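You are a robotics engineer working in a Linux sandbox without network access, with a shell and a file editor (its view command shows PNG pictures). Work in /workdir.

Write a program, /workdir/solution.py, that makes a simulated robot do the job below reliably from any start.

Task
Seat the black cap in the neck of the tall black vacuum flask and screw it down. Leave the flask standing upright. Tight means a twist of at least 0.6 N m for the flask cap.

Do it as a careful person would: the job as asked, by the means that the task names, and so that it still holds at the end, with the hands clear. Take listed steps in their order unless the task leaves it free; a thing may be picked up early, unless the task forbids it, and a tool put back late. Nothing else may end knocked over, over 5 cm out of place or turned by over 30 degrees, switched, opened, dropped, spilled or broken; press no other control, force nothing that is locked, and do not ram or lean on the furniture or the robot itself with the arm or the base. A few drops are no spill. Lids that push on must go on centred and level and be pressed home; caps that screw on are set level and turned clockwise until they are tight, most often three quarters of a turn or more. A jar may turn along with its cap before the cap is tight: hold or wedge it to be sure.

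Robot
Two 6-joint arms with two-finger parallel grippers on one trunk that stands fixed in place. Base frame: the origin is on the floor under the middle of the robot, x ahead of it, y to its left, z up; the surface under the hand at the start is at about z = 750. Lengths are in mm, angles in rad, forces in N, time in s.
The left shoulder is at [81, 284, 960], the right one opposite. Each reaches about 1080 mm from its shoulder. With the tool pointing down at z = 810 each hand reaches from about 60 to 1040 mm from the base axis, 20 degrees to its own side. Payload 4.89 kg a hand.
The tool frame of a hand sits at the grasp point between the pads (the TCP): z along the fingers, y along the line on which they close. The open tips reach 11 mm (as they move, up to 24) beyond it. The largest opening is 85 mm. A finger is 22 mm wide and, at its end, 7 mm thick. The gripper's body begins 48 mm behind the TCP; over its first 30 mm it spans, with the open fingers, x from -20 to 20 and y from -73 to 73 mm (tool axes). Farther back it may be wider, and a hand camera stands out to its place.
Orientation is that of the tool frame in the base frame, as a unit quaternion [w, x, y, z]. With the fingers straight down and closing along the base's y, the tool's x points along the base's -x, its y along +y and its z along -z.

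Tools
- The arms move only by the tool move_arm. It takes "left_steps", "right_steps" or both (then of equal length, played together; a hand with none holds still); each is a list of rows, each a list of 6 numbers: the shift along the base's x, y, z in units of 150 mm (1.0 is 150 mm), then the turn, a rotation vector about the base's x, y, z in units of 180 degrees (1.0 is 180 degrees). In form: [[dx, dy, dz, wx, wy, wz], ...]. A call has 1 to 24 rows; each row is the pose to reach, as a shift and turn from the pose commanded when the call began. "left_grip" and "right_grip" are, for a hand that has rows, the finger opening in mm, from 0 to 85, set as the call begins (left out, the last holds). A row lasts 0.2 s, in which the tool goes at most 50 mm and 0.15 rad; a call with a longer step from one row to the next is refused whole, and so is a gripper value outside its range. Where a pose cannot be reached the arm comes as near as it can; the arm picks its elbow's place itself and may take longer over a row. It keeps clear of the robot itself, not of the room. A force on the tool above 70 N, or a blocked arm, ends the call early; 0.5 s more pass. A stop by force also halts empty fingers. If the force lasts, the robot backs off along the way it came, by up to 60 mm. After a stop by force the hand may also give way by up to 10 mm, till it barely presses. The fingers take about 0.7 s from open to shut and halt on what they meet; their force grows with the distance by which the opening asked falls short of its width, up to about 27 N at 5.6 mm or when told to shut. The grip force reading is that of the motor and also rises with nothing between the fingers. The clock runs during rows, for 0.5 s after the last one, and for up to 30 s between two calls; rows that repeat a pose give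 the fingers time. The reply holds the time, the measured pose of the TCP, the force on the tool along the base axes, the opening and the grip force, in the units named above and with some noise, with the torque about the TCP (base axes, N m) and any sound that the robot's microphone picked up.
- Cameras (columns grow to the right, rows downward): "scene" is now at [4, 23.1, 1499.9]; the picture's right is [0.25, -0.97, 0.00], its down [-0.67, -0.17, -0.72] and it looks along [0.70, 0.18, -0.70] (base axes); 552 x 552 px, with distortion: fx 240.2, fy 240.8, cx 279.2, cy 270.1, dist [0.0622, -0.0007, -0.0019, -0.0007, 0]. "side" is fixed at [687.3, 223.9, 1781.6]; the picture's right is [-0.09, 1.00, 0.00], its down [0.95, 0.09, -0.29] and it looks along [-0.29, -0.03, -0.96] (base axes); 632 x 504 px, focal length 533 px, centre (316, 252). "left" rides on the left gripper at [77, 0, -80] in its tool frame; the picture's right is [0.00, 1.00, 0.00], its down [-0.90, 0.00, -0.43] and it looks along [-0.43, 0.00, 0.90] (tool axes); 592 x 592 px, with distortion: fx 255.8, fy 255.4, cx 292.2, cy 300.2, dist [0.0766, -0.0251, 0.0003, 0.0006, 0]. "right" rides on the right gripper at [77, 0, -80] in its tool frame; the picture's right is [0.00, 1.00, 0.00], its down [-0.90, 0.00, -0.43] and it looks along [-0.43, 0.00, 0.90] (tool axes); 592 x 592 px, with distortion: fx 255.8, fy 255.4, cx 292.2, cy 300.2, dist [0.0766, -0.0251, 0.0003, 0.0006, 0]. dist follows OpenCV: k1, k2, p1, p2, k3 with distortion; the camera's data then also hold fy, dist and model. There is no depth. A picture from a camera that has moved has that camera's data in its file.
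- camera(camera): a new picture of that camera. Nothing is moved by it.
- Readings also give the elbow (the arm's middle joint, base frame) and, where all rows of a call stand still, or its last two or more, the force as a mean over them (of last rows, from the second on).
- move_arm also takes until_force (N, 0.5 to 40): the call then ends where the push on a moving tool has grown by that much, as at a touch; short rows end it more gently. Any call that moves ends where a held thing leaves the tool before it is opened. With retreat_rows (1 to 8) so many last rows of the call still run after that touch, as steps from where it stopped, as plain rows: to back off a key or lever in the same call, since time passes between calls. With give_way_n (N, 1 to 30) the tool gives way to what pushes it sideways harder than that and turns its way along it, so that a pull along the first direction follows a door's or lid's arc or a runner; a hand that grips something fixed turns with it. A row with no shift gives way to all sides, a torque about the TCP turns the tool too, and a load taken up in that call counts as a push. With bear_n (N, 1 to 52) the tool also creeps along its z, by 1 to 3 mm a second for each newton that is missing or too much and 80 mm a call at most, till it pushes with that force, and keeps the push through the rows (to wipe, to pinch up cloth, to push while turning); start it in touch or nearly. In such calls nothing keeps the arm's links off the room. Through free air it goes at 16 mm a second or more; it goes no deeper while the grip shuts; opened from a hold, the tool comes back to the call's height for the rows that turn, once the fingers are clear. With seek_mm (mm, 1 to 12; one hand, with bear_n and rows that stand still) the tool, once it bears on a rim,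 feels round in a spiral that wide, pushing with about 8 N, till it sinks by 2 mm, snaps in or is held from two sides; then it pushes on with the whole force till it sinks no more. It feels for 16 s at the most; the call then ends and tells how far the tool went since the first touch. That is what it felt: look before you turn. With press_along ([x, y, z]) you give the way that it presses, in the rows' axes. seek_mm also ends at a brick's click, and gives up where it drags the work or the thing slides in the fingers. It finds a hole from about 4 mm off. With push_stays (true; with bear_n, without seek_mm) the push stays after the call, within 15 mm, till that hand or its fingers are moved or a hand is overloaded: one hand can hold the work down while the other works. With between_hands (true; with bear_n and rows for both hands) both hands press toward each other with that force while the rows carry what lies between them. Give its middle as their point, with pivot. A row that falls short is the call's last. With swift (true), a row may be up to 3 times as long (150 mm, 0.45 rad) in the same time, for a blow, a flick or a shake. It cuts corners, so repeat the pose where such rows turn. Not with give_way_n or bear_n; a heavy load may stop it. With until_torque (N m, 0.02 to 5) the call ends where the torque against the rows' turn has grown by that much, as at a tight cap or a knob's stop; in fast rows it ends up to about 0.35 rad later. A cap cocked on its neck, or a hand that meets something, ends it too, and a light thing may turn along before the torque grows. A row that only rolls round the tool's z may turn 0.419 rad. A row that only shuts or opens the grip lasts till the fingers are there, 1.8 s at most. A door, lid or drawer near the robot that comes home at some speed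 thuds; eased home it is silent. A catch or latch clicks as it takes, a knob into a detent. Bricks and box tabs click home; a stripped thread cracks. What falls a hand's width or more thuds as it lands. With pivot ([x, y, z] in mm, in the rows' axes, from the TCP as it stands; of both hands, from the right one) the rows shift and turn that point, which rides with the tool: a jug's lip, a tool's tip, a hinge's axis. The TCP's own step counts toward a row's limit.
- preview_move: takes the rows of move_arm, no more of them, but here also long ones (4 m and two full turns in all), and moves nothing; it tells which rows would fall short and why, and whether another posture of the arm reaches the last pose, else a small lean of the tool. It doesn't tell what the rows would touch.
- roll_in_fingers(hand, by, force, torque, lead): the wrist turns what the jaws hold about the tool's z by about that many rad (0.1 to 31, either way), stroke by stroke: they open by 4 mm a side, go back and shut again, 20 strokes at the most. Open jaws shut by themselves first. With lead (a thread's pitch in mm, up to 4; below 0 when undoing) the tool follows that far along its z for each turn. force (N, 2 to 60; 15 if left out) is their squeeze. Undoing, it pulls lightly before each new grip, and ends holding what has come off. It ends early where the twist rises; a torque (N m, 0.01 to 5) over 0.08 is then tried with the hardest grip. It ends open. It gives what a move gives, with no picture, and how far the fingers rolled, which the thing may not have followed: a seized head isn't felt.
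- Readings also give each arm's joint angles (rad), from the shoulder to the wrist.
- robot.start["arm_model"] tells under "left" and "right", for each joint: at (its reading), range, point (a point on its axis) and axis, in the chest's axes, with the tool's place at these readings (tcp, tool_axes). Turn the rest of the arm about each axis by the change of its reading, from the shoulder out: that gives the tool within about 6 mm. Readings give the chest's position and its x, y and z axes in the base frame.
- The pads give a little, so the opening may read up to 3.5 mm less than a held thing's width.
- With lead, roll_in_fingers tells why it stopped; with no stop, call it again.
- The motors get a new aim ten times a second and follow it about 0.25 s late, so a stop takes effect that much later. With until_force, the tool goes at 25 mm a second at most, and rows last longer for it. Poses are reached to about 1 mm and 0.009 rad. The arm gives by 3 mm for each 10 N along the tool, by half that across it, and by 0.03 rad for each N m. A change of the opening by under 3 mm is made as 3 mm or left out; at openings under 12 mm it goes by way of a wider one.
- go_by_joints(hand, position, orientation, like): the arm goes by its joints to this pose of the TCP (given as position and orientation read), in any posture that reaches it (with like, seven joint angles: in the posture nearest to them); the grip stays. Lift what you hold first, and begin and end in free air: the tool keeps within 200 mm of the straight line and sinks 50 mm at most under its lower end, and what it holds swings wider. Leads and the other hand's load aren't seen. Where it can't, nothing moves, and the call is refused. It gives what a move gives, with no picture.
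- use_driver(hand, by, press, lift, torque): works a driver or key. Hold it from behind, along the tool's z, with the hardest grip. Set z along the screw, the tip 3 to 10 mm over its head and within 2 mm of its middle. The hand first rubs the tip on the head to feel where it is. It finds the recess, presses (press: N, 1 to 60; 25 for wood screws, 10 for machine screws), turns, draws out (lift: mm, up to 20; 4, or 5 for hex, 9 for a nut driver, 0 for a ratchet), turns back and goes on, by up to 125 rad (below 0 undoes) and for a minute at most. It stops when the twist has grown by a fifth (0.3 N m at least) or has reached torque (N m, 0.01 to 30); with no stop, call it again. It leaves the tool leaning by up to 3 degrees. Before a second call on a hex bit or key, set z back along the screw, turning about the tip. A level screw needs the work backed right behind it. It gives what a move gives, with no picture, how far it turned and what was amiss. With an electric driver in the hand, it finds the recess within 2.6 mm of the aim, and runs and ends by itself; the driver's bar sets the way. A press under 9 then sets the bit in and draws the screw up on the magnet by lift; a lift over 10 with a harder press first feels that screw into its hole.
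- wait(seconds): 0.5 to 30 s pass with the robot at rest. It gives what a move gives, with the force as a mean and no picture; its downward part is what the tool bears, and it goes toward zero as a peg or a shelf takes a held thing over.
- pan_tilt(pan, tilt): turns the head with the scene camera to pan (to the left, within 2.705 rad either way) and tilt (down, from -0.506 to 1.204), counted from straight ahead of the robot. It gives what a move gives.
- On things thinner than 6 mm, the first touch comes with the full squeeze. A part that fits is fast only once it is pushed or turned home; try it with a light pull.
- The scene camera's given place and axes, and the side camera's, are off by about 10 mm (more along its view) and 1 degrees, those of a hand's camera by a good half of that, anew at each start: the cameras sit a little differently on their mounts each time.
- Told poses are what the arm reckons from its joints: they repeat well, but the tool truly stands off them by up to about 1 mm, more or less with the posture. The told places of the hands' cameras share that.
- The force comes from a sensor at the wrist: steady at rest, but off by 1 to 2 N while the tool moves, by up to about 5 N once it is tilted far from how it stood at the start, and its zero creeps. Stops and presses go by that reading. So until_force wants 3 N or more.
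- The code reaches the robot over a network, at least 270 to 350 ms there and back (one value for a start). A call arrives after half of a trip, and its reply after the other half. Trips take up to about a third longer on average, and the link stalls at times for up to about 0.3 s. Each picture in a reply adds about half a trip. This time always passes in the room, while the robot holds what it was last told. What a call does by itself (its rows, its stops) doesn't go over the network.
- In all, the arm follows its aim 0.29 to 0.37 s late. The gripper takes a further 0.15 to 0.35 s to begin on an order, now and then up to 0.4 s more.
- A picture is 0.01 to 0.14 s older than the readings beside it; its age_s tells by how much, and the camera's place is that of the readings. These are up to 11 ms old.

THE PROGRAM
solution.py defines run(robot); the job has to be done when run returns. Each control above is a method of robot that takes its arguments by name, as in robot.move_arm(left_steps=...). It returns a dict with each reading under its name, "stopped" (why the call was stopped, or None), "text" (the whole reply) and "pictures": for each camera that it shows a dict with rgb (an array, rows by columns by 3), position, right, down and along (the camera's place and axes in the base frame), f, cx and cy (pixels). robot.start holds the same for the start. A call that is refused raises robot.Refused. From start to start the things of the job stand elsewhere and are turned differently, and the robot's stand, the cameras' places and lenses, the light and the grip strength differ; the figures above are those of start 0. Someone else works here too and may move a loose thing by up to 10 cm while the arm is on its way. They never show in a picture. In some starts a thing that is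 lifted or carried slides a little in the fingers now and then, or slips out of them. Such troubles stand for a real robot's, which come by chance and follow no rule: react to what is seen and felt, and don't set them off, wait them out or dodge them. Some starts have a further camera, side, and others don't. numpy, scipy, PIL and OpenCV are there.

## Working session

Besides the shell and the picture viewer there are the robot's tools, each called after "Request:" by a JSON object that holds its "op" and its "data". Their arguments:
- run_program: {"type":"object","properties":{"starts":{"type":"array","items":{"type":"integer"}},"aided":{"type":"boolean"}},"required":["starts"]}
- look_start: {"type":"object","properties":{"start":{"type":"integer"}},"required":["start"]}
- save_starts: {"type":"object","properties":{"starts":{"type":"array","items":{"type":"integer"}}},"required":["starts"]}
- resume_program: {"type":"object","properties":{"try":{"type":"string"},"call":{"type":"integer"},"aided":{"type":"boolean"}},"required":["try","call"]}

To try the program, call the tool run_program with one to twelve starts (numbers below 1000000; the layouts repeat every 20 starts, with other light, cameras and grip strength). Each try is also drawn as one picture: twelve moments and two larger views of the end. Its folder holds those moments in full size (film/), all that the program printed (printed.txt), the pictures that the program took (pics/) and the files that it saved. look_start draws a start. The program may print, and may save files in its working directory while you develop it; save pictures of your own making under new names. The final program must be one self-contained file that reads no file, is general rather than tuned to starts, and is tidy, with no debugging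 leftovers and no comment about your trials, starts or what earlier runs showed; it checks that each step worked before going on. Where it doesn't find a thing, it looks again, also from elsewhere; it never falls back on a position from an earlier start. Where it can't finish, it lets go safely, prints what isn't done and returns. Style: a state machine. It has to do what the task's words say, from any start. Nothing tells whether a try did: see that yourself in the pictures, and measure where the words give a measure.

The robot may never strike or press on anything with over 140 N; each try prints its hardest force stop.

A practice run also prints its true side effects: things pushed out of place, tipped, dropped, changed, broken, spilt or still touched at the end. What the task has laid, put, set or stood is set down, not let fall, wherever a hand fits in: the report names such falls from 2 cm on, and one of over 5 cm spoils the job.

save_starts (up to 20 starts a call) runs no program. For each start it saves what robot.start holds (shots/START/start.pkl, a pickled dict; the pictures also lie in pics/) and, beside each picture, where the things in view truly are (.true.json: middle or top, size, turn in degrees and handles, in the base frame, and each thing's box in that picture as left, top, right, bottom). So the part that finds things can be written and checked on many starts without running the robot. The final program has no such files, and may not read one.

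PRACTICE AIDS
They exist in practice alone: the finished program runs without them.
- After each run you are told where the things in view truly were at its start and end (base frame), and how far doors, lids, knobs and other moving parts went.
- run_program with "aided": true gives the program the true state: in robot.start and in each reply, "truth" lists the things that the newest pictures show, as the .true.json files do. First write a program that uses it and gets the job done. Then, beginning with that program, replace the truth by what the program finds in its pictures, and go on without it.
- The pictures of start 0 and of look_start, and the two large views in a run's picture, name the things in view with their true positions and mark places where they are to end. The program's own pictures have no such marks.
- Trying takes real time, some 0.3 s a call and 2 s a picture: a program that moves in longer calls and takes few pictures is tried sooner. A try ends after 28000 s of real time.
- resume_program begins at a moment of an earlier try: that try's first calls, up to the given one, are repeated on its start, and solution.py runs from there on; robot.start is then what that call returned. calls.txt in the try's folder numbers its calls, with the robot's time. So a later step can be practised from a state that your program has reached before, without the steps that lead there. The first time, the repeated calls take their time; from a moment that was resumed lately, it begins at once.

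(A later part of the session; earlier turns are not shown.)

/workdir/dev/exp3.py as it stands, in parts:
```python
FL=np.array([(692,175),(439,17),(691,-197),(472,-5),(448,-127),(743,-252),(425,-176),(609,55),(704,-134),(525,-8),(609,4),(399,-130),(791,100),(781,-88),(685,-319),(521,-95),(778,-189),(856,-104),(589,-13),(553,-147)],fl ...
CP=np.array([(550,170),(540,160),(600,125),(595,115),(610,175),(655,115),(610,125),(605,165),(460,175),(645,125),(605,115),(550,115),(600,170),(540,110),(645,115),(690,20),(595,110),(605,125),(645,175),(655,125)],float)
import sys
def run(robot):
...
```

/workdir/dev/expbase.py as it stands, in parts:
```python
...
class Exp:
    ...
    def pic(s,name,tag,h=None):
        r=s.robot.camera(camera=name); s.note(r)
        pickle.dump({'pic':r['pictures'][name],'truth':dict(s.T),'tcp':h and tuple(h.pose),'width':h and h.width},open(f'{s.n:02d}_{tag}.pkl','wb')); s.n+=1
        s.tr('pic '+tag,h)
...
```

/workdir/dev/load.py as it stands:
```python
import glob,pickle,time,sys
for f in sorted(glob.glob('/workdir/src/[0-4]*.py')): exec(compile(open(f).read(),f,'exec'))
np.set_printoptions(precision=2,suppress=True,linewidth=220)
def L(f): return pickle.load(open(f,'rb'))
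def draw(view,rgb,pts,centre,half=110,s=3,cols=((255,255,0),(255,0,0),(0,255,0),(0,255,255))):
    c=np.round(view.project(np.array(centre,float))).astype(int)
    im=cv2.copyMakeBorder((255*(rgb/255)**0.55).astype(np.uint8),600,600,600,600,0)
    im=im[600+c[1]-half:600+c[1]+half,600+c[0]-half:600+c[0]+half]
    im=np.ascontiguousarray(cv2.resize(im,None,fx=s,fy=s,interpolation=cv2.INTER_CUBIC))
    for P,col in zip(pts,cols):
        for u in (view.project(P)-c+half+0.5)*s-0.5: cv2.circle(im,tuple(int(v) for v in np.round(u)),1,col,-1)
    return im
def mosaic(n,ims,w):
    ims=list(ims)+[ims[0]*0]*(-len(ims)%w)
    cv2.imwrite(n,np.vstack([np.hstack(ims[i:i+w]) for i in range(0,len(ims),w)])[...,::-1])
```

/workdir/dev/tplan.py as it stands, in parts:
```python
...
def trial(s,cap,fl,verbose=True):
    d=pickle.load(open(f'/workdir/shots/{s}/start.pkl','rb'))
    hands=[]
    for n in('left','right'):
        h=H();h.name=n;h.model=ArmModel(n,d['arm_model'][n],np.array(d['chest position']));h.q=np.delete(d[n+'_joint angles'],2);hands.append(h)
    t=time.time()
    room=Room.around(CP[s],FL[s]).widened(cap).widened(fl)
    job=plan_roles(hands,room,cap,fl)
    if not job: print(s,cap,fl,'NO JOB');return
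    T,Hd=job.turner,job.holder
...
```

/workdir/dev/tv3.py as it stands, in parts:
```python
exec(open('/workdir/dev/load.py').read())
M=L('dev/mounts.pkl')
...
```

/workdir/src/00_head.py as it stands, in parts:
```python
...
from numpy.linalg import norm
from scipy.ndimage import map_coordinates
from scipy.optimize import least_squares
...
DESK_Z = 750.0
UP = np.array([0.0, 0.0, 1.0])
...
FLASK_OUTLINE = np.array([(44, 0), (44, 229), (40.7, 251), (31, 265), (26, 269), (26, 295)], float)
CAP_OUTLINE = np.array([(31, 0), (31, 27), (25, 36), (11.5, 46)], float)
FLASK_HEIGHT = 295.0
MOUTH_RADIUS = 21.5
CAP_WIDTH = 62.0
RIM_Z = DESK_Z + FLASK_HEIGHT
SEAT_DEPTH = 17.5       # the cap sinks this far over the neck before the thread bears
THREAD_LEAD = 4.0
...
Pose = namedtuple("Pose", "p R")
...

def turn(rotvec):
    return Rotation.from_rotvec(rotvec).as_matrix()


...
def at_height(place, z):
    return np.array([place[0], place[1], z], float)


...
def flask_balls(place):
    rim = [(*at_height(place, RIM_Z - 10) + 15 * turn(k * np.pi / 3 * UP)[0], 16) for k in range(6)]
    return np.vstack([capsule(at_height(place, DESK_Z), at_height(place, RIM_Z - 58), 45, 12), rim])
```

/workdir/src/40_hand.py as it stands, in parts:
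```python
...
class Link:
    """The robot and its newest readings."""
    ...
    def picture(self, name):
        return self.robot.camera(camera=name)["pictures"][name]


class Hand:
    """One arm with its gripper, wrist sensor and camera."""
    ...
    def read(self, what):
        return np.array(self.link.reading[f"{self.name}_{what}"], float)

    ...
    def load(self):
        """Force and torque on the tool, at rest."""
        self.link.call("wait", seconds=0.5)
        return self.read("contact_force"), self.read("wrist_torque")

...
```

View /workdir/pics/m.png

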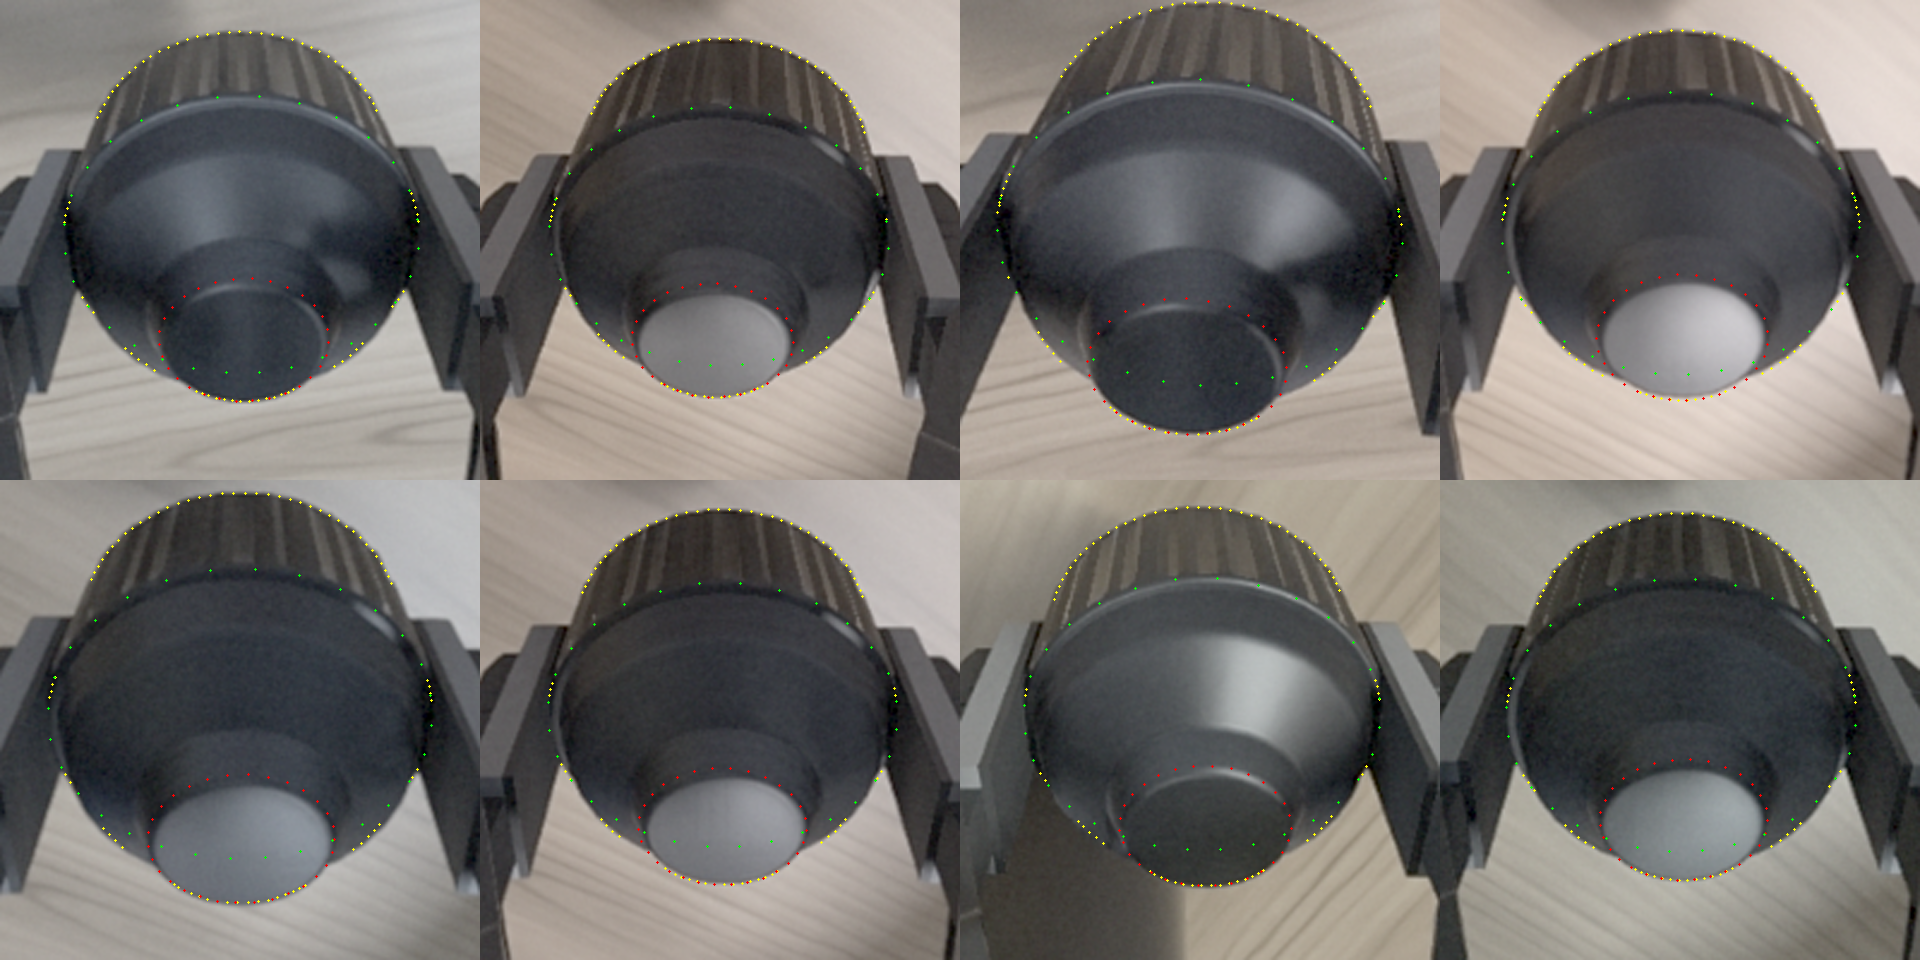

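```bash
cd /workdir && cat > src/30_vision.py <<'EOF'


# ---------------------------------------------------------------- seeing

class View:
    """A picture's brightness with its camera's geometry."""

    def __init__(self, picture, mount=None):
        self.told = Pose(np.array(picture["position"], float),
                         np.column_stack([picture[axis] for axis in ("right", "down", "along")]))
        self.focus = np.array([picture["f"], picture.get("fy", picture["f"])])
        self.middle = np.array([picture["cx"], picture["cy"]])
        self.distortion = picture.get("dist", np.zeros(5))
        self.shade = np.sqrt(cv2.GaussianBlur(np.float32(picture["rgb"]), (0, 0), 0.7).max(axis=2) + 4)
        self.remount(np.zeros(6) if mount is None else mount)

    def remount(self, mount):
        """Correct the told place by a shift (mm) and a turn (mrad) in the camera's axes."""
        self.place = self.told.p + self.told.R @ mount[:3]
        self.axes = self.told.R @ turn(mount[3:] / 1000)

    def project(self, points):
        local = (points - self.place) @ self.axes
        depth = np.maximum(local[..., 2], 1.0)
        x, y = np.clip(local[..., 0] / depth, -1.6, 1.6), np.clip(local[..., 1] / depth, -1.6, 1.6)
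        k1, k2, p1, p2, k3 = self.distortion
        r2 = np.minimum(x * x + y * y, 2.6)
        gain = 1 + r2 * (k1 + r2 * (k2 + r2 * k3))
        return self.middle + self.focus * np.stack(
            [x * gain + 2 * p1 * x * y + p2 * (r2 + 2 * x * x),
             y * gain + p1 * (r2 + 2 * y * y) + 2 * p2 * x * y], axis=-1)

    def sample(self, pixels):
        """The shade at some pixels; nan beyond the picture and where it is blanked."""
        return map_coordinates(self.shade, [pixels[..., 1], pixels[..., 0]], order=1, cval=np.nan)

    def blank(self, balls):
        """Leave out what these balls hide."""
        for *centre, radius in balls:
            ray = centre - self.place
            if ray @ self.axes[:, 2] > 0 and norm(ray) > 1.5 * radius:
                rim = self.project(centre + radius * spokes(unit(ray), 12))
                cv2.fillConvexPoly(self.shade, np.int32(np.round(rim)), float("nan"))


def find_edges(view, points, outward, reach):
    """Near each point of an outline, the pixel where the shade changes most, lighter outside first.

    Gives these pixels, the outline's normals in the picture and how clear each edge is.
    """
    pixels = view.project(points)
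    normals = unit(view.project(points + 0.1 * outward) - pixels)
    steps = np.arange(-reach - 1, reach + 1.01, 0.25)
    shades = view.sample(pixels[:, None] + steps[:, None] * normals[:, None])
    rise, steps = np.nan_to_num(shades[:, 8:] - shades[:, :-8]), steps[4:-4]
    rise = np.maximum(rise, -0.5 * rise)
    peak = np.argmax(rise * np.exp(-0.5 * (steps / reach) ** 2), axis=1)
    height = rise[np.arange(len(peak)), peak]
    weights = np.maximum(rise - 0.7 * height[:, None], 0) * (abs(steps - steps[peak, None]) <= 1.5) + 1e-9
    offsets = weights @ steps / weights.sum(axis=1)
    return pixels + offsets[:, None] * normals, normals, np.clip(height / 1.5, 0, 1)


def fit_outline(views, outline, guess, reaches=(5, 3, 2), firmness=0.01):
    """Adjust the numbers of outline(numbers, view) till it lies on the edges in the views.

    Gives the numbers and, for each view, the share of the outline that found its edge.
    """
    def misses(numbers):
        return [np.sum((view.project(outline(numbers, view)[0]) - pixels) * normals, axis=1)
                for view, (pixels, normals, _) in zip(views, edges)]

    def residuals(numbers):
        weighted = [clear * miss for miss, (_, _, clear) in zip(misses(numbers), edges)]
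        return np.concatenate(weighted + [firmness * (numbers - guess)])

    numbers = guess = np.array(guess, float)
    for reach in reaches:
        edges = [find_edges(view, *outline(numbers, view), reach) for view in views]
        numbers = least_squares(residuals, numbers, loss="cauchy", f_scale=reach / 5, max_nfev=15).x
    return numbers, np.array([np.mean((abs(miss) < 1) & (clear > 0.3))
                              for miss, (_, _, clear) in zip(misses(numbers), edges)])


def grid(centre, span, step):
    """Places on the level of a centre, within span of it along x and y."""
    offsets = np.arange(-span, span + step / 2, step)
    return centre + np.array(list(product(offsets, offsets, [0.0])))


def contrast(view, inner, outer):
    """How much lighter the outer points are than their inner partners, from -1 to 1; nan if unseen."""
    ratio = view.sample(view.project(outer)) / view.sample(view.project(inner))
    return np.clip(np.log(ratio) / 0.35, -1, 1)


def flask_likeness(view, places):
    """For each place on the desk, how well a dark column of the flask's size shows there."""
    heights = np.linspace(45, 285, 9)
    radii = np.interp(heights, *FLASK_OUTLINE.T[::-1])[:, None]
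    across = unit(np.cross(places - view.place, UP))[:, None]
    spine = places[:, None] + heights[:, None] * UP
    sides = [contrast(view, spine + side * (radii - 14) * across, spine + side * (radii + 14) * across)
             for side in (-1, 1)]
    return np.nan_to_num(np.minimum(*sides)).mean(axis=1)


def cap_likeness(view, places):
    """For each place on the desk, how well a dark blob of the cap's size shows there."""
    centres = (places + CAP_MIDDLE * UP)[:, None]
    outward = spokes(unit(centres[:, 0] - view.place), 12)
    rays = contrast(view, centres + 19 * outward, centres + 42 * outward)
    return np.nan_to_num(np.minimum(rays[:, :6], rays[:, 6:])).mean(axis=1)
EOF
python3 - <<'EOF'
import re
p='/workdir/src/00_head.py'; s=open(p).read()
s=s.replace("CAP_OUTLINE = np.array([(31, 0), (31, 27), (25, 36), (11.5, 46)], float)","CAP_OUTLINE = np.array([(31.2, 0), (30.8, 25.6), (23.3, 35.2), (12.4, 44.9)])")
s=s.replace("CAP_WIDTH = 62.0\n","CAP_WIDTH = 62.0\nCAP_MIDDLE = 23.0\n")
s=s.replace('''def turn(rotvec):''','''def unit(vectors):
    return vectors / norm(vectors, axis=-1, keepdims=True)


def spokes(axis, count):
    """Unit vectors all round an axis, or round each of many."""
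    first = unit(np.cross(axis, [0.31, 0.95, 0.02]))[..., None, :]
    angles = np.linspace(0, 2 * np.pi, count, endpoint=False)[:, None]
    return np.cos(angles) * first + np.sin(angles) * np.cross(axis[..., None, :], first)


def turn(rotvec):''')
open(p,'w').write(s)
EOF
cat > dev/tv5.py <<'EOF'
exec(open('/workdir/dev/load.py').read())
src=open('dev/exp3.py').read(); exec(src[:src.index('import sys')])
class Rb:
    def __init__(s,st): s.start=st
files=[(s,f'shots/{s}/start.pkl') for s in range(20)]+[(int(f.split('start')[1][:-1]),f) for f in sorted(glob.glob('runs/*/start.pkl'))]
places=grid(np.array([650,-50,DESK_Z]),600,8.0); places=places[abs(places[:,0]-650)<460]
for s,f in files[int(sys.argv[1]):int(sys.argv[2])]:
    st=L(f); link=Link(Rb(st)); hands=[Hand(link,n) for n in('left','right')]
    fl,cp=FL[s%20],CP[s%20]; t=time.time(); o=[[],[]]
    for n in ('scene','side','left','right'):
        if n not in st['pictures']: [x.append(' '*22) for x in o]; continue
        v=View(st['pictures'][n])
        for h in hands: v.blank(h.balls)
        for k,(fn,tr) in enumerate(((flask_likeness,fl),(cap_likeness,cp))):
            sc=fn(v,places); d=norm(places[:,:2]-tr,axis=1); near=d<70
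            i=np.argmax(np.where(near,sc,-9)); j=np.argmax(np.where(d>110,sc,-9))
            o[k].append(f'{sc[i]:.2f} e{d[i]:2.0f} {sc[j]:.2f}{"*" if sc[j]>max(0.45,sc[i]) else " "}{places[j,0]:4.0f},{places[j,1]:4.0f}'[:22].ljust(22))
            if k==0: v.blank(flask_balls(fl)+[0,0,0,12])
    print(f'{s:2d} F',*o[0],'| C',*o[1])
print(time.time()-t)
EOF
python3 dev/tv5.py 0 24
```

```text
 0 F 0.94 e53 0.70  586, 14 1.00 e 9 0.40  578, 17 0.65 e30 0.41  290, 27 0.31 e53 0.44  282, 31 | C 1.00 e30 0.66  266,-48 1.00 e 6 0.45  298,  5 0.98 e 6 0.43  282, 51 0.98 e17 0.68  282, 24
 1 F 1.00 e23 0.53  554,    1.00 e24 0.40  242, -2 0.83 e 7 0.33  298, 24 1.00 e 6 0.38  498, 11 | C 1.00 e14 0.76  282,-52 1.00 e17 0.51  282,  6 0.97 e14 0.52  282, 49 0.00 e54 0.55* 298, 27
 2 F 0.92 e56 0.86  202, 33 0.98 e26 0.52  298, -5 0.15 e65 1.00* 298, 33 0.99 e18 0.40  802,-19 | C 1.00 e30 0.73  314,-53 0.99 e12 0.60  346, -6 0.99 e 9 0.47  330,  5 0.97 e24 0.69  330, 13
 3 F 1.00 e11 0.78  210, 34 1.00 e13 0.98  290, 28 0.79 e30 0.32  362, 43 1.00 e 5 0.37  250,-12 | C 1.00 e19 0.78  330,-52 0.76 e 8 0.42  274, 26 0.94 e11 0.48  330, 44 0.00 e66 0.65* 338, 19
 4 F 1.00 e15 0.81  194, 37 1.00 e19 0.42  234, -5 0.91 e45 0.59  330, 43 1.00 e14 0.33  250, -9 | C 1.00 e49 0.67  298,-49 1.00 e19 0.39  402, 20 1.00 e16 0.59  338, 36 0.99 e35 0.67  330, 21
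 5 F 0.89 e46 0.78  626,-21 1.00 e30 0.67  370,-13 0.35 e22 0.62* 370, 36 0.99 e13 0.30  858,-24 | C 1.00 e29 0.67  346,-55 0.97 e 7 0.59  402, 41 1.00 e14 0.52  378, 30 1.00 e14 0.72  378, 10
 6 F 1.00 e20 0.81  194, 30 1.00 e17 0.49  282,-40 1.00 e31 1.00  306, 32 1.00 e18 0.28  338,-25 | C 1.00 e22 0.84  330,-56 0.97 e16 0.55  338,-52 1.00 e11 0.35  346,  - 1.00 e42 0.73  354, 11
 7 F 1.00 e31 0.64  498,  5 1.00 e24 0.38  330,  - 1.00 e41 0.37  346, 25 0.68 e46 0.59  314, 25 | C 1.00 e27 0.48  930,-45 0.67 e14 0.43  346, -7 0.97 e 9 0.47  338, 51 0.94 e11 0.54  338,-42
 8 F 0.70 e22 0.39  594,-11 1.00 e15 0.37  786, 16 0.19 e41 0.26  194, 42 0.47 e22 0.14  378,-34 | C 1.00 e28 0.44  690,-54 1.00 e26 0.48  818, 27 1.00 e 2 0.76  194,  7 1.00 e20 0.51  706,-53
 9 F 1.00 e11 0.75  242, 35 1.00 e34 0.98  394,  3 1.00 e13 0.64  354, 40 1.00 e10 0.39  594, 15 | C 1.00 e19 0.82  362,-56 0.97 e 9 0.27  194, -1 0.97 e14 0.46  978,-49 0.00 e53 0.66* 386, 19
10 F 1.00 e49 0.80  210, 31 1.00 e16 0.61  298, -5 0.78 e12 0.61  330, 39 0.78 e16 0.64  306, 16 | C 0.67 e34 0.78* 314,-58 0.50 e22 0.57* 330, 43 0.97 e12 0.50  330, 37 0.95 e30 0.51  970, 53
11 F 1.00 e36 0.69  194, 38 1.00 e22 1.00  266, 29 0.85 e16 0.35  282, 43 0.99 e14 0.38  322,-21 | C 1.00 e16 0.73  290,-52 0.96 e12 0.44  266, 28 1.00 e 6 0.56  282, 42 1.00 e14 0.56  242,-14
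12 F 0.83 e19 0.76  234, 41 1.00 e40 0.49  362,  5 0.06 e52 0.38  338, 49 0.23 e68 0.31  266, -6 | C 1.00 e20 0.68  322,-49 0.92 e20 0.42  330,    0.87 e 4 0.52  346, 45 1.00 e18 0.59  338, 27
13 F 0.78 e13 0.76  194, 36 1.00 e 4 0.59  298, -1 0.15 e63 0.32  274, 43 0.89 e21 0.44  890, -6 | C 1.00 e 6 0.67  266, 27 1.00 e24 0.44  274,-56 0.98 e13 0.51  274, 42 0.93 e16 0.66  290, 22
14 F 0.90 e45 0.88  234, 32 0.99 e20 0.53  306,-11 0.38 e41 0.95* 338, 28 1.00 e 6 0.56  362,  3 | C 1.00 e11 0.70  370,-54 0.99 e23 0.55  386, 47 1.00 e17 0.48  378,-39 1.00 e24 0.66  202,-19
15 F 1.00 e16 0.77  274, 28 1.00 e24 0.63  250, -1 0.73 e42 0.93* 354, 26 1.00 e 8 1.00  386,  6 | C 1.00 e 8 0.77  418,-64 1.00 e10 0.50  226, -1 0.98 e 2 0.51  354,-38 0.02 e66 0.53* 194,-10
16 F 0.82 e53 0.78  202, 35 1.00 e 5 0.59  290, -6 0.02 e64 0.46* 346, 15 0.48 e56 0.17  354,-31 | C 1.00 e36 0.62  322,-51 0.98 e16 0.48  338,-12 0.99 e 9 0.50  322, 39 0.61 e32 0.42  930,-51
17 F 0.72 e56 0.89* 194, 33 1.00 e22 0.58  298, -5 0.16 e47 0.74* 298, 39 0.32 e18 0.41  354,-22 | C 1.00 e31 0.76  322,-53 1.00 e27 0.98  842,-58 0.99 e13 0.48  338,  8 1.00 e30 0.44  346,-54
18 F 1.00 e43 0.73  210, 34 1.00 e11 0.46  346, -2 0.74 e38 0.86* 354, 39 0.91 e48 0.90  322, 14 | C 1.00 e32 0.80  346,-53 0.99 e13 0.65  394, -8 0.94 e11 0.55  378,-28 1.00 e37 0.59  370,-38
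19 F 1.00 e40 0.81  442,-13 1.00 e30 0.57  298, -9 0.49 e45 0.82* 338, 26 1.00 e15 0.33  674, -6 | C 1.00 e63 0.75  338,-57 0.88 e27 0.58  418, 39 1.00 e15 0.56  386,-25 0.52 e20 0.63* 386,  5
21 F 1.00 e17 0.54  554,  1 1.00 e13 0.59  290, 11 0.89 e29 0.39  298, 23 1.00 e 4 0.56  282, 29 | C 1.00 e 3 0.77  282,-51 0.89 e15 0.53  290, 36 0.88 e22 0.48  274, 51 0.08 e31 0.71* 282, 23
22 F 0.92 e11 0.59  586,-16 1.00 e10 0.63  282, -9 0.32 e44 0.44  338, 37 0.95 e13 0.22  586,-23 | C 1.00 e12 0.75  346,-55 0.95 e10 0.67  346, -9 1.00 e16 0.54  338, 39 1.00 e34 0.63  338, 15
23 F 1.00 e16 0.83  194, 32 1.00 e 8 0.85  338, 36 0.97 e 8 0.35  962, 43 1.00 e 5 0.31  554, 12 | C 1.00 e16 0.80  314,-54 0.98 e13 0.60  338, 31 1.00 e14 0.52  330, 46 0.01 e64 0.69* 338, 15
24 F 1.00 e10 0.69  194, 34 1.00 e22 0.45  330,  5 0.55 e15 0.27  330, 50 1.00 e18 0.31  234,-11 | C 1.00 e41 0.65  330,-52 0.97 e25 0.58  330, 35 0.98 e26 0.59  338, 47 1.00 e46 0.74  322, 15
1.8110904693603516
```

```bash
cd /workdir && python3 - <<'EOF'
p='/workdir/src/30_vision.py'; s=open(p).read()
i=s.index('def contrast(')
s=s[:i]+'''def contrast(view, inner, outer):
    """How much lighter the outer points are than their inner partners, from -1 to 1; nan if unseen."""
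    return np.tanh(np.log(view.sample(view.project(outer)) / view.sample(view.project(inner))) / 0.25)


def flask_signs(view, places):
    """For each place on the desk, height by height, whether a dark column of the flask's size shows."""
    heights = np.linspace(45, 285, 9)
    radii = np.interp(heights, *FLASK_OUTLINE.T[::-1])[:, None]
    across = unit(np.cross(places - view.place, UP))[:, None]
    spine = places[:, None] + heights[:, None] * UP
    return np.minimum(*[contrast(view, spine + (radii - 12) * side, spine + (radii + 12) * side)
                        for side in (across, -across)])


def cap_signs(view, places):
    """For each place on the desk, direction by direction, whether a dark blob of the cap's size shows."""
    centres = (places + CAP_MIDDLE * UP)[:, None]
    outward = spokes(unit(centres[:, 0] - view.place), 12)
    rays = contrast(view, centres + 20 * outward, centres + 40 * outward)
    return np.minimum(rays[:, :6], rays[:, 6:])


def search(views, signs, centre, span):
    """The places on the desk that the views together speak for most, best first, with their scores."""
    places = grid(at_height(centre, DESK_Z), span, 8.0)
    side = int(np.sqrt(len(places)))
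    total, seen = np.zeros((side, side)), np.full((side, side), 0.3)
    for view in views:
        evidence = signs(view, places).reshape(side, side, -1)
        total += gaussian_filter(maximum_filter(np.nan_to_num(evidence).mean(axis=2), 5), 1.5)
        seen += gaussian_filter(np.isfinite(evidence).mean(axis=2), 1.5)
    scores = total / seen
    peaks = np.flatnonzero(scores == maximum_filter(scores, 15))
    return sorted(((scores.flat[k], places[k]) for k in peaks), key=lambda peak: -peak[0])
'''
open(p,'w').write(s)
p='/workdir/src/00_head.py'; s=open(p).read()
s=s.replace("import map_coordinates","import gaussian_filter, map_coordinates, maximum_filter")
open(p,'w').write(s)
EOF
cat > dev/tv5.py <<'EOF'
exec(open('/workdir/dev/load.py').read())
src=open('dev/exp3.py').read(); exec(src[:src.index('import sys')])
class Rb:
    def __init__(s,st): s.start=st
files=[(s,f'shots/{s}/start.pkl') for s in range(20)]+[(int(f.split('start')[1][:-1]),f) for f in sorted(glob.glob('runs/*/start.pkl'))]
for s,f in files[int(sys.argv[1]):int(sys.argv[2])]:
    st=L(f); link=Link(Rb(st)); hands=[Hand(link,n) for n in('left','right')]
    fl,cp=FL[s%20],CP[s%20]; t=time.time(); o=[]
    for cams in (('scene','side','left','right'),('scene','left','right')):
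        vs=[View(st['pictures'][n]) for n in cams if n in st['pictures']]
        for v in vs:
            for h in hands: v.blank(h.balls)
        for k,(fn,tr) in enumerate(((flask_signs,fl),(cap_signs,cp))):
            r=search(vs,fn,(700,-50),500)
            o.append(f'{r[0][0]:.2f} e{norm(r[0][1][:2]-tr):3.0f} 2nd {r[1][0]:.2f} {r[1][1][0]:4.0f},{r[1][1][1]:4.0f} |')
            if k==0:
                for v in vs: v.blank(flask_balls(r[0][1])+[0,0,0,10])
    print(f'{s:2d}',len(st['pictures']),*o)
print(time.time()-t)
EOF
python3 dev/tv5.py 0 70
```

```text
 0 4 0.84 e  6 2nd 0.25  200,-390 | 0.82 e  8 2nd 0.55  664, 122 | 0.77 e  6 2nd 0.23  248,-430 | 0.81 e 10 2nd 0.54  656, 122 |
 1 4 0.87 e 10 2nd 0.16  232, -30 | 0.80 e  4 2nd 0.36  904,-478 | 0.85 e 17 2nd 0.20  208, 226 | 0.77 e  4 2nd 0.36  904,-478 |
 2 4 0.77 e  9 2nd 0.31  200, 354 | 0.77 e  9 2nd 0.54  664,-230 | 0.73 e  8 2nd 0.38  296, 378 | 0.76 e 16 2nd 0.51  656,-230 |
 3 4 0.86 e  1 2nd 0.42  288, 434 | 0.78 e  9 2nd 0.51  456, -54 | 0.84 e  1 2nd 0.61  200, 354 | 0.73 e  9 2nd 0.43  320,-494 |
 4 4 0.86 e  1 2nd 0.58  200, 418 | 0.80 e 22 2nd 0.40  312,-494 | 0.84 e  1 2nd 0.58  200, 418 | 0.77 e 29 2nd 0.40  312,-494 |
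 5 4 0.84 e  9 2nd 0.22  368, 426 | 0.84 e 15 2nd 0.66  720,-294 | 0.80 e 17 2nd 0.35  360, 426 | 0.85 e 15 2nd 0.64  712,-286 |
 6 4 0.86 e  9 2nd 0.37  200, 338 | 0.80 e 21 2nd 0.44  336,-550 | 0.85 e  9 2nd 0.36  200, 338 | 0.79 e 21 2nd 0.33  960,-526 |
 7 4 0.87 e  3 2nd 0.28  200, 394 | 1.17 e 27 2nd 0.63  584,  10 | 0.85 e  8 2nd 0.42  200, 402 | 1.09 e 27 2nd 0.60  584,  10 |
 8 4 0.72 e  8 2nd 0.14  920, 370 | 0.90 e 13 2nd 0.49  776, -94 | 0.58 e  8 2nd 0.10  664,-518 | 0.90 e 12 2nd 0.42  784, -94 |
 9 4 0.88 e  4 2nd 0.45  200, 322 | 0.81 e 11 2nd 0.48  504, -54 | 0.87 e 11 2nd 0.45  200, 322 | 0.80 e  6 2nd 0.42  496, -46 |
10 4 0.82 e 18 2nd 0.66  200, 354 | 0.95 e 43 2nd 0.68  576, -54 | 0.79 e 19 2nd 0.66  200, 354 | 0.84 e 46 2nd 0.64  576, -54 |
11 4 0.85 e 15 2nd 0.44  200, 410 | 0.80 e  7 2nd 0.41  384,-158 | 0.83 e 10 2nd 0.45  200, 402 | 0.79 e  7 2nd 0.41  296,-534 |
12 4 0.77 e 12 2nd 0.66  200, 386 | 0.78 e  8 2nd 0.73  768,  34 | 0.66 e657 2nd 0.65  768,  82 | 0.77 e  8 2nd 0.66  320,-550 |
13 4 0.79 e 13 2nd 0.44  200, 378 | 0.79 e  6 2nd 0.58  752,-134 | 0.74 e 21 2nd 0.44  200, 378 | 0.79 e  6 2nd 0.53  768,-142 |
14 4 0.87 e  9 2nd 0.41  200, 298 | 0.82 e  3 2nd 0.46  664,-358 | 0.84 e 11 2nd 0.45  320, 450 | 0.83 e  5 2nd 0.37  664,-358 |
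15 4 0.88 e  1 2nd 0.26  200, 226 | 0.82 e  3 2nd 0.33 1008, 426 | 0.85 e  7 2nd 0.40  360, 330 | 0.79 e  3 2nd 0.33 1008, 426 |
16 4 0.74 e 16 2nd 0.67  200, 378 | 0.84 e 16 2nd 0.67  760,-222 | 0.67 e810 2nd 0.65  792,-166 | 0.82 e 16 2nd 0.52  304,-534 |
17 4 0.69 e 24 2nd 0.56  200,-390 | 0.82 e 24 2nd 0.49  920, -62 | 0.56 e716 2nd 0.54  816,-102 | 0.81 e 17 2nd 0.41  840,-102 |
18 4 0.80 e  3 2nd 0.37  200, 370 | 0.77 e 14 2nd 0.68  552, -54 | 0.78 e 11 2nd 0.39  200, 370 | 0.78 e 18 2nd 0.63  552, -46 |
19 4 0.83 e 15 2nd 0.51  200, 346 | 0.58 e 19 2nd 0.46  544,-190 | 0.83 e  8 2nd 0.51  200, 346 | 0.65 e 30 2nd 0.40  536,-198 |
21 4 0.99 e 17 2nd 0.19  288, 130 | 0.80 e  4 2nd 0.49  408, -46 | 0.86 e  7 2nd 0.18  256,-438 | 0.79 e  4 2nd 0.55  416, -38 |
22 4 0.85 e 15 2nd 0.80  216, 362 | 0.85 e372 2nd 0.82  600, 114 | 1.14 e720 2nd 0.81  704,-190 | 0.80 e 11 2nd 0.42  952,-126 |
23 4 0.87 e 12 2nd 0.42  200, 354 | 0.77 e  5 2nd 0.46  456, -62 | 0.85 e 19 2nd 0.59  200, 346 | 0.74 e  5 2nd 0.40  328,-526 |
24 4 0.90 e 11 2nd 0.44  200, 386 | 0.83 e 29 2nd 0.42  320,-510 | 0.86 e 11 2nd 0.55  200, 362 | 0.84 e 33 2nd 0.42  320,-510 |
25 4 0.79 e  2 2nd 0.33 1128, 450 | 0.87 e422 2nd 0.80  648, 114 | 0.73 e  2 2nd 0.60  336, 378 | 0.85 e422 2nd 0.76  648, 114 |
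26 4 0.83 e  6 2nd 0.42 1096, 450 | 0.77 e 28 2nd 0.37  928,-510 | 0.82 e  6 2nd 0.48  200, 378 | 0.75 e 36 2nd 0.37  928,-510 |
27 4 0.96 e 23 2nd 0.52  200, 386 | 0.95 e 35 2nd 0.78  600,  10 | 0.98 e 23 2nd 0.54  200, 378 | 1.05 e 35 2nd 0.77  592,  18 |
28 4 0.68 e  0 2nd 0.13  448, 154 | 0.83 e 18 2nd 0.44  688,-550 | 0.59 e 18 2nd 0.12  416, 162 | 0.81 e 18 2nd 0.41  696,-550 |
29 4 0.87 e 11 2nd 0.32  352, 402 | 0.82 e 11 2nd 0.75  504, -46 | 0.85 e 11 2nd 0.43  200, 306 | 0.76 e  4 2nd 0.61  504, -46 |
30 4 0.87 e 12 2nd 0.39  200,-462 | 0.86 e 25 2nd 0.80  584, -54 | 0.83 e 12 2nd 0.39  200,-462 | 1.07 e 33 2nd 0.80  584, -54 |
31 4 0.79 e  4 2nd 0.46  256, 450 | 0.81 e  6 2nd 0.43  256,-534 | 0.77 e 10 2nd 0.46  256, 450 | 0.79 e  6 2nd 0.43  256,-534 |
32 4 0.76 e 16 2nd 0.19  296,   2 | 0.84 e200 2nd 0.79  592, 162 | 0.67 e 32 2nd 0.22  296, 282 | 0.79 e 18 2nd 0.69  752,  50 |
33 4 0.68 e  5 2nd 0.52  200, 450 | 0.83 e323 2nd 0.80  544, 114 | 0.62 e 21 2nd 0.52  200, 450 | 0.80 e  6 2nd 0.71  752,-142 |
34 4 0.83 e  3 2nd 0.66  200, 330 | 0.80 e  5 2nd 0.54  664,-358 | 0.78 e  3 2nd 0.66  200, 330 | 0.81 e  5 2nd 0.48  664,-366 |
35 4 0.88 e  1 2nd 0.52  232, 250 | 0.85 e  3 2nd 0.28  504,-150 | 0.85 e  1 2nd 0.53  232, 250 | 0.87 e 10 2nd 0.27 1072, 426 |
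36 4 0.79 e 10 2nd 0.62  208, 338 | 0.83 e  5 2nd 0.74  760,-238 | 0.69 e 10 2nd 0.61  200, 338 | 0.84 e  5 2nd 0.64  752,-246 |
37 4 0.68 e 16 2nd 0.60  200, 330 | 0.83 e 12 2nd 0.41  992,-550 | 0.60 e787 2nd 0.48  832,-102 | 0.82 e 12 2nd 0.43  344, 442 |
38 4 0.86 e  8 2nd 0.30  344, 434 | 0.81 e 14 2nd 0.72  552, -46 | 0.84 e 13 2nd 0.39  344, 418 | 0.81 e 18 2nd 0.68  552, -38 |
39 4 0.90 e 19 2nd 0.30  200, 322 | 0.81 e 20 2nd 0.77  536,-198 | 0.89 e 19 2nd 0.41  328, 266 | 0.82 e 24 2nd 0.76  536,-198 |
40 4 0.79 e  6 2nd 0.23  280, -14 | 0.81 e 10 2nd 0.65  664, 130 | 0.69 e 13 2nd 0.23  904,-454 | 0.78 e 16 2nd 0.55  664, 122 |
41 4 0.89 e  1 2nd 0.34  200, 442 | 0.83 e 16 2nd 0.53  432, -30 | 0.86 e  7 2nd 0.54  200, 442 | 0.79 e 16 2nd 0.38  280,-462 |
42 4 0.81 e  3 2nd 0.54  304, 394 | 0.80 e 14 2nd 0.76  664,-246 | 0.75 e 11 2nd 0.55  304, 378 | 0.82 e 21 2nd 0.73  656,-246 |
43 4 0.89 e  7 2nd 0.68  200, 418 | 0.81 e  9 2nd 0.46  448, -46 | 0.95 e503 2nd 0.86  472,   2 | 0.74 e 13 2nd 0.38  200, 346 |
44 4 0.91 e 11 2nd 0.46  200, 386 | 0.85 e 22 2nd 0.41  936,-478 | 0.85 e 11 2nd 0.65  200, 362 | 0.83 e 22 2nd 0.41  936,-478 |
45 4 0.84 e 11 2nd 0.70  200, 322 | 0.82 e 15 2nd 0.76  720,-286 | 0.79 e 11 2nd 0.61  200, 322 | 0.84 e 23 2nd 0.73  712,-286 |
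46 4 0.83 e  2 2nd 0.32  304, 450 | 0.83 e 28 2nd 0.43  928,-510 | 0.82 e  2 2nd 0.60  200, 346 | 0.83 e 21 2nd 0.43  928,-510 |
47 4 0.88 e 13 2nd 0.71  200, 402 | 1.03 e 20 2nd 0.90  584,  18 | 0.85 e 13 2nd 0.71  200, 402 | 1.05 e 20 2nd 0.80  584,  18 |
48 4 0.70 e 11 2nd 0.20  232, 450 | 0.81 e 18 2nd 0.61  696,-174 | 0.58 e 11 2nd 0.20  232, 450 | 0.80 e 18 2nd 0.57  688,-174 |
49 4 0.89 e  7 2nd 0.60  224, 354 | 0.77 e  6 2nd 0.52  200,-486 | 0.87 e  7 2nd 0.65  200, 330 | 0.75 e 17 2nd 0.52  200,-486 |
50 4 0.83 e  6 2nd 0.30  296, 274 | 1.15 e 28 2nd 0.91  576, -30 | 0.82 e  9 2nd 0.41  296, 282 | 1.03 e 28 2nd 0.93  576, -30 |
51 4 0.88 e 12 2nd 0.37  200, 386 | 0.83 e 11 2nd 0.41  888,-526 | 0.86 e 12 2nd 0.38  200, 386 | 0.81 e 11 2nd 0.41  888,-526 |
52 4 0.76 e 15 2nd 0.47  200, 426 | 0.73 e 18 2nd 0.47  760,  42 | 0.64 e 39 2nd 0.47  200, 426 | 0.76 e 25 2nd 0.44  744,  42 |
53 4 0.75 e 13 2nd 0.73  200, 418 | 0.83 e  6 2nd 0.49  272,-550 | 0.83 e770 2nd 0.64  768, -86 | 0.82 e  6 2nd 0.49  272,-550 |
54 4 0.86 e 11 2nd 0.47  328, 450 | 0.84 e  5 2nd 0.65  664,-358 | 0.85 e 19 2nd 0.47  320, 434 | 0.84 e 10 2nd 0.63  664,-350 |
55 4 0.89 e 10 2nd 0.37  384, 306 | 0.86 e  3 2nd 0.54  240,-550 | 0.87 e  7 2nd 0.36  384, 370 | 0.87 e 10 2nd 0.53  240,-550 |
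56 4 0.70 e  6 2nd 0.38  200, 362 | 0.80 e  5 2nd 0.72  760,-238 | 0.63 e  6 2nd 0.40  200, 354 | 0.79 e 12 2nd 0.64  752,-238 |
57 4 0.65 e  2 2nd 0.44  200, 338 | 0.81 e 17 2nd 0.48  936, -62 | 0.55 e 40 2nd 0.48  200, 338 | 0.79 e 17 2nd 0.51  304,-550 |
58 4 0.86 e 19 2nd 0.41  200, 354 | 0.84 e226 2nd 0.83  648, 170 | 0.84 e 19 2nd 0.41  200, 354 | 0.81 e  6 2nd 0.65  568, -38 |
59 4 0.84 e  9 2nd 0.40  200, 298 | 0.79 e  8 2nd 0.68  536,-190 | 0.85 e 13 2nd 0.62  240, 354 | 0.80 e  8 2nd 0.64  528,-182 |
60 4 0.83 e  6 2nd 0.35  200, 450 | 0.79 e 10 2nd 0.57  664, 122 | 0.78 e 14 2nd 0.35  200, 450 | 0.81 e 17 2nd 0.57  648, 114 |
61 4 0.88 e  1 2nd 0.33  200, 258 | 0.77 e 11 2nd 0.45  416, -22 | 0.85 e  1 2nd 0.22  200, 258 | 0.71 e 11 2nd 0.43  200, 410 |
62 4 0.89 e  5 2nd 0.47  320, 450 | 0.83 e 14 2nd 0.72  664,-238 | 0.87 e 13 2nd 0.47  320, 450 | 0.80 e 14 2nd 0.66  672,-238 |
63 4 0.88 e  1 2nd 0.41  240, 418 | 0.83 e  3 2nd 0.55  432, -46 | 0.86 e  1 2nd 0.58  200, 370 | 0.79 e  8 2nd 0.53  432, -46 |
64 4 0.86 e  7 2nd 0.45  200, 370 | 0.82 e 16 2nd 0.43  416,-174 | 0.85 e  7 2nd 0.45  200, 370 | 0.82 e 22 2nd 0.42  312,-486 |
65 4 0.78 e  9 2nd 0.49  200, 306 | 0.86 e 17 2nd 0.72  712,-294 | 0.71 e 11 2nd 0.50  200, 298 | 0.84 e 17 2nd 0.77  720,-286 |
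66 4 0.93 e 14 2nd 0.71  200, 378 | 0.78 e 21 2nd 0.48  312,-550 | 0.85 e  6 2nd 0.71  200, 378 | 0.78 e 21 2nd 0.48  312,-550 |
67 4 0.82 e  5 2nd 0.44  200, 370 | 1.12 e 35 2nd 0.69  584,   2 | 0.80 e  9 2nd 0.44  200, 370 | 1.15 e 27 2nd 0.71  592,   2 |
68 4 0.74 e 11 2nd 0.16  992, 418 | 0.79 e 24 2nd 0.39  696,-550 | 0.64 e 11 2nd 0.16  992, 418 | 0.78 e 24 2nd 0.39  696,-550 |
69 4 0.89 e 11 2nd 0.35  208, 330 | 0.85 e 19 2nd 0.75  504, -46 | 0.86 e 11 2nd 0.40  200, 322 | 0.83 e 19 2nd 0.69  504, -46 |
3.003188133239746
```

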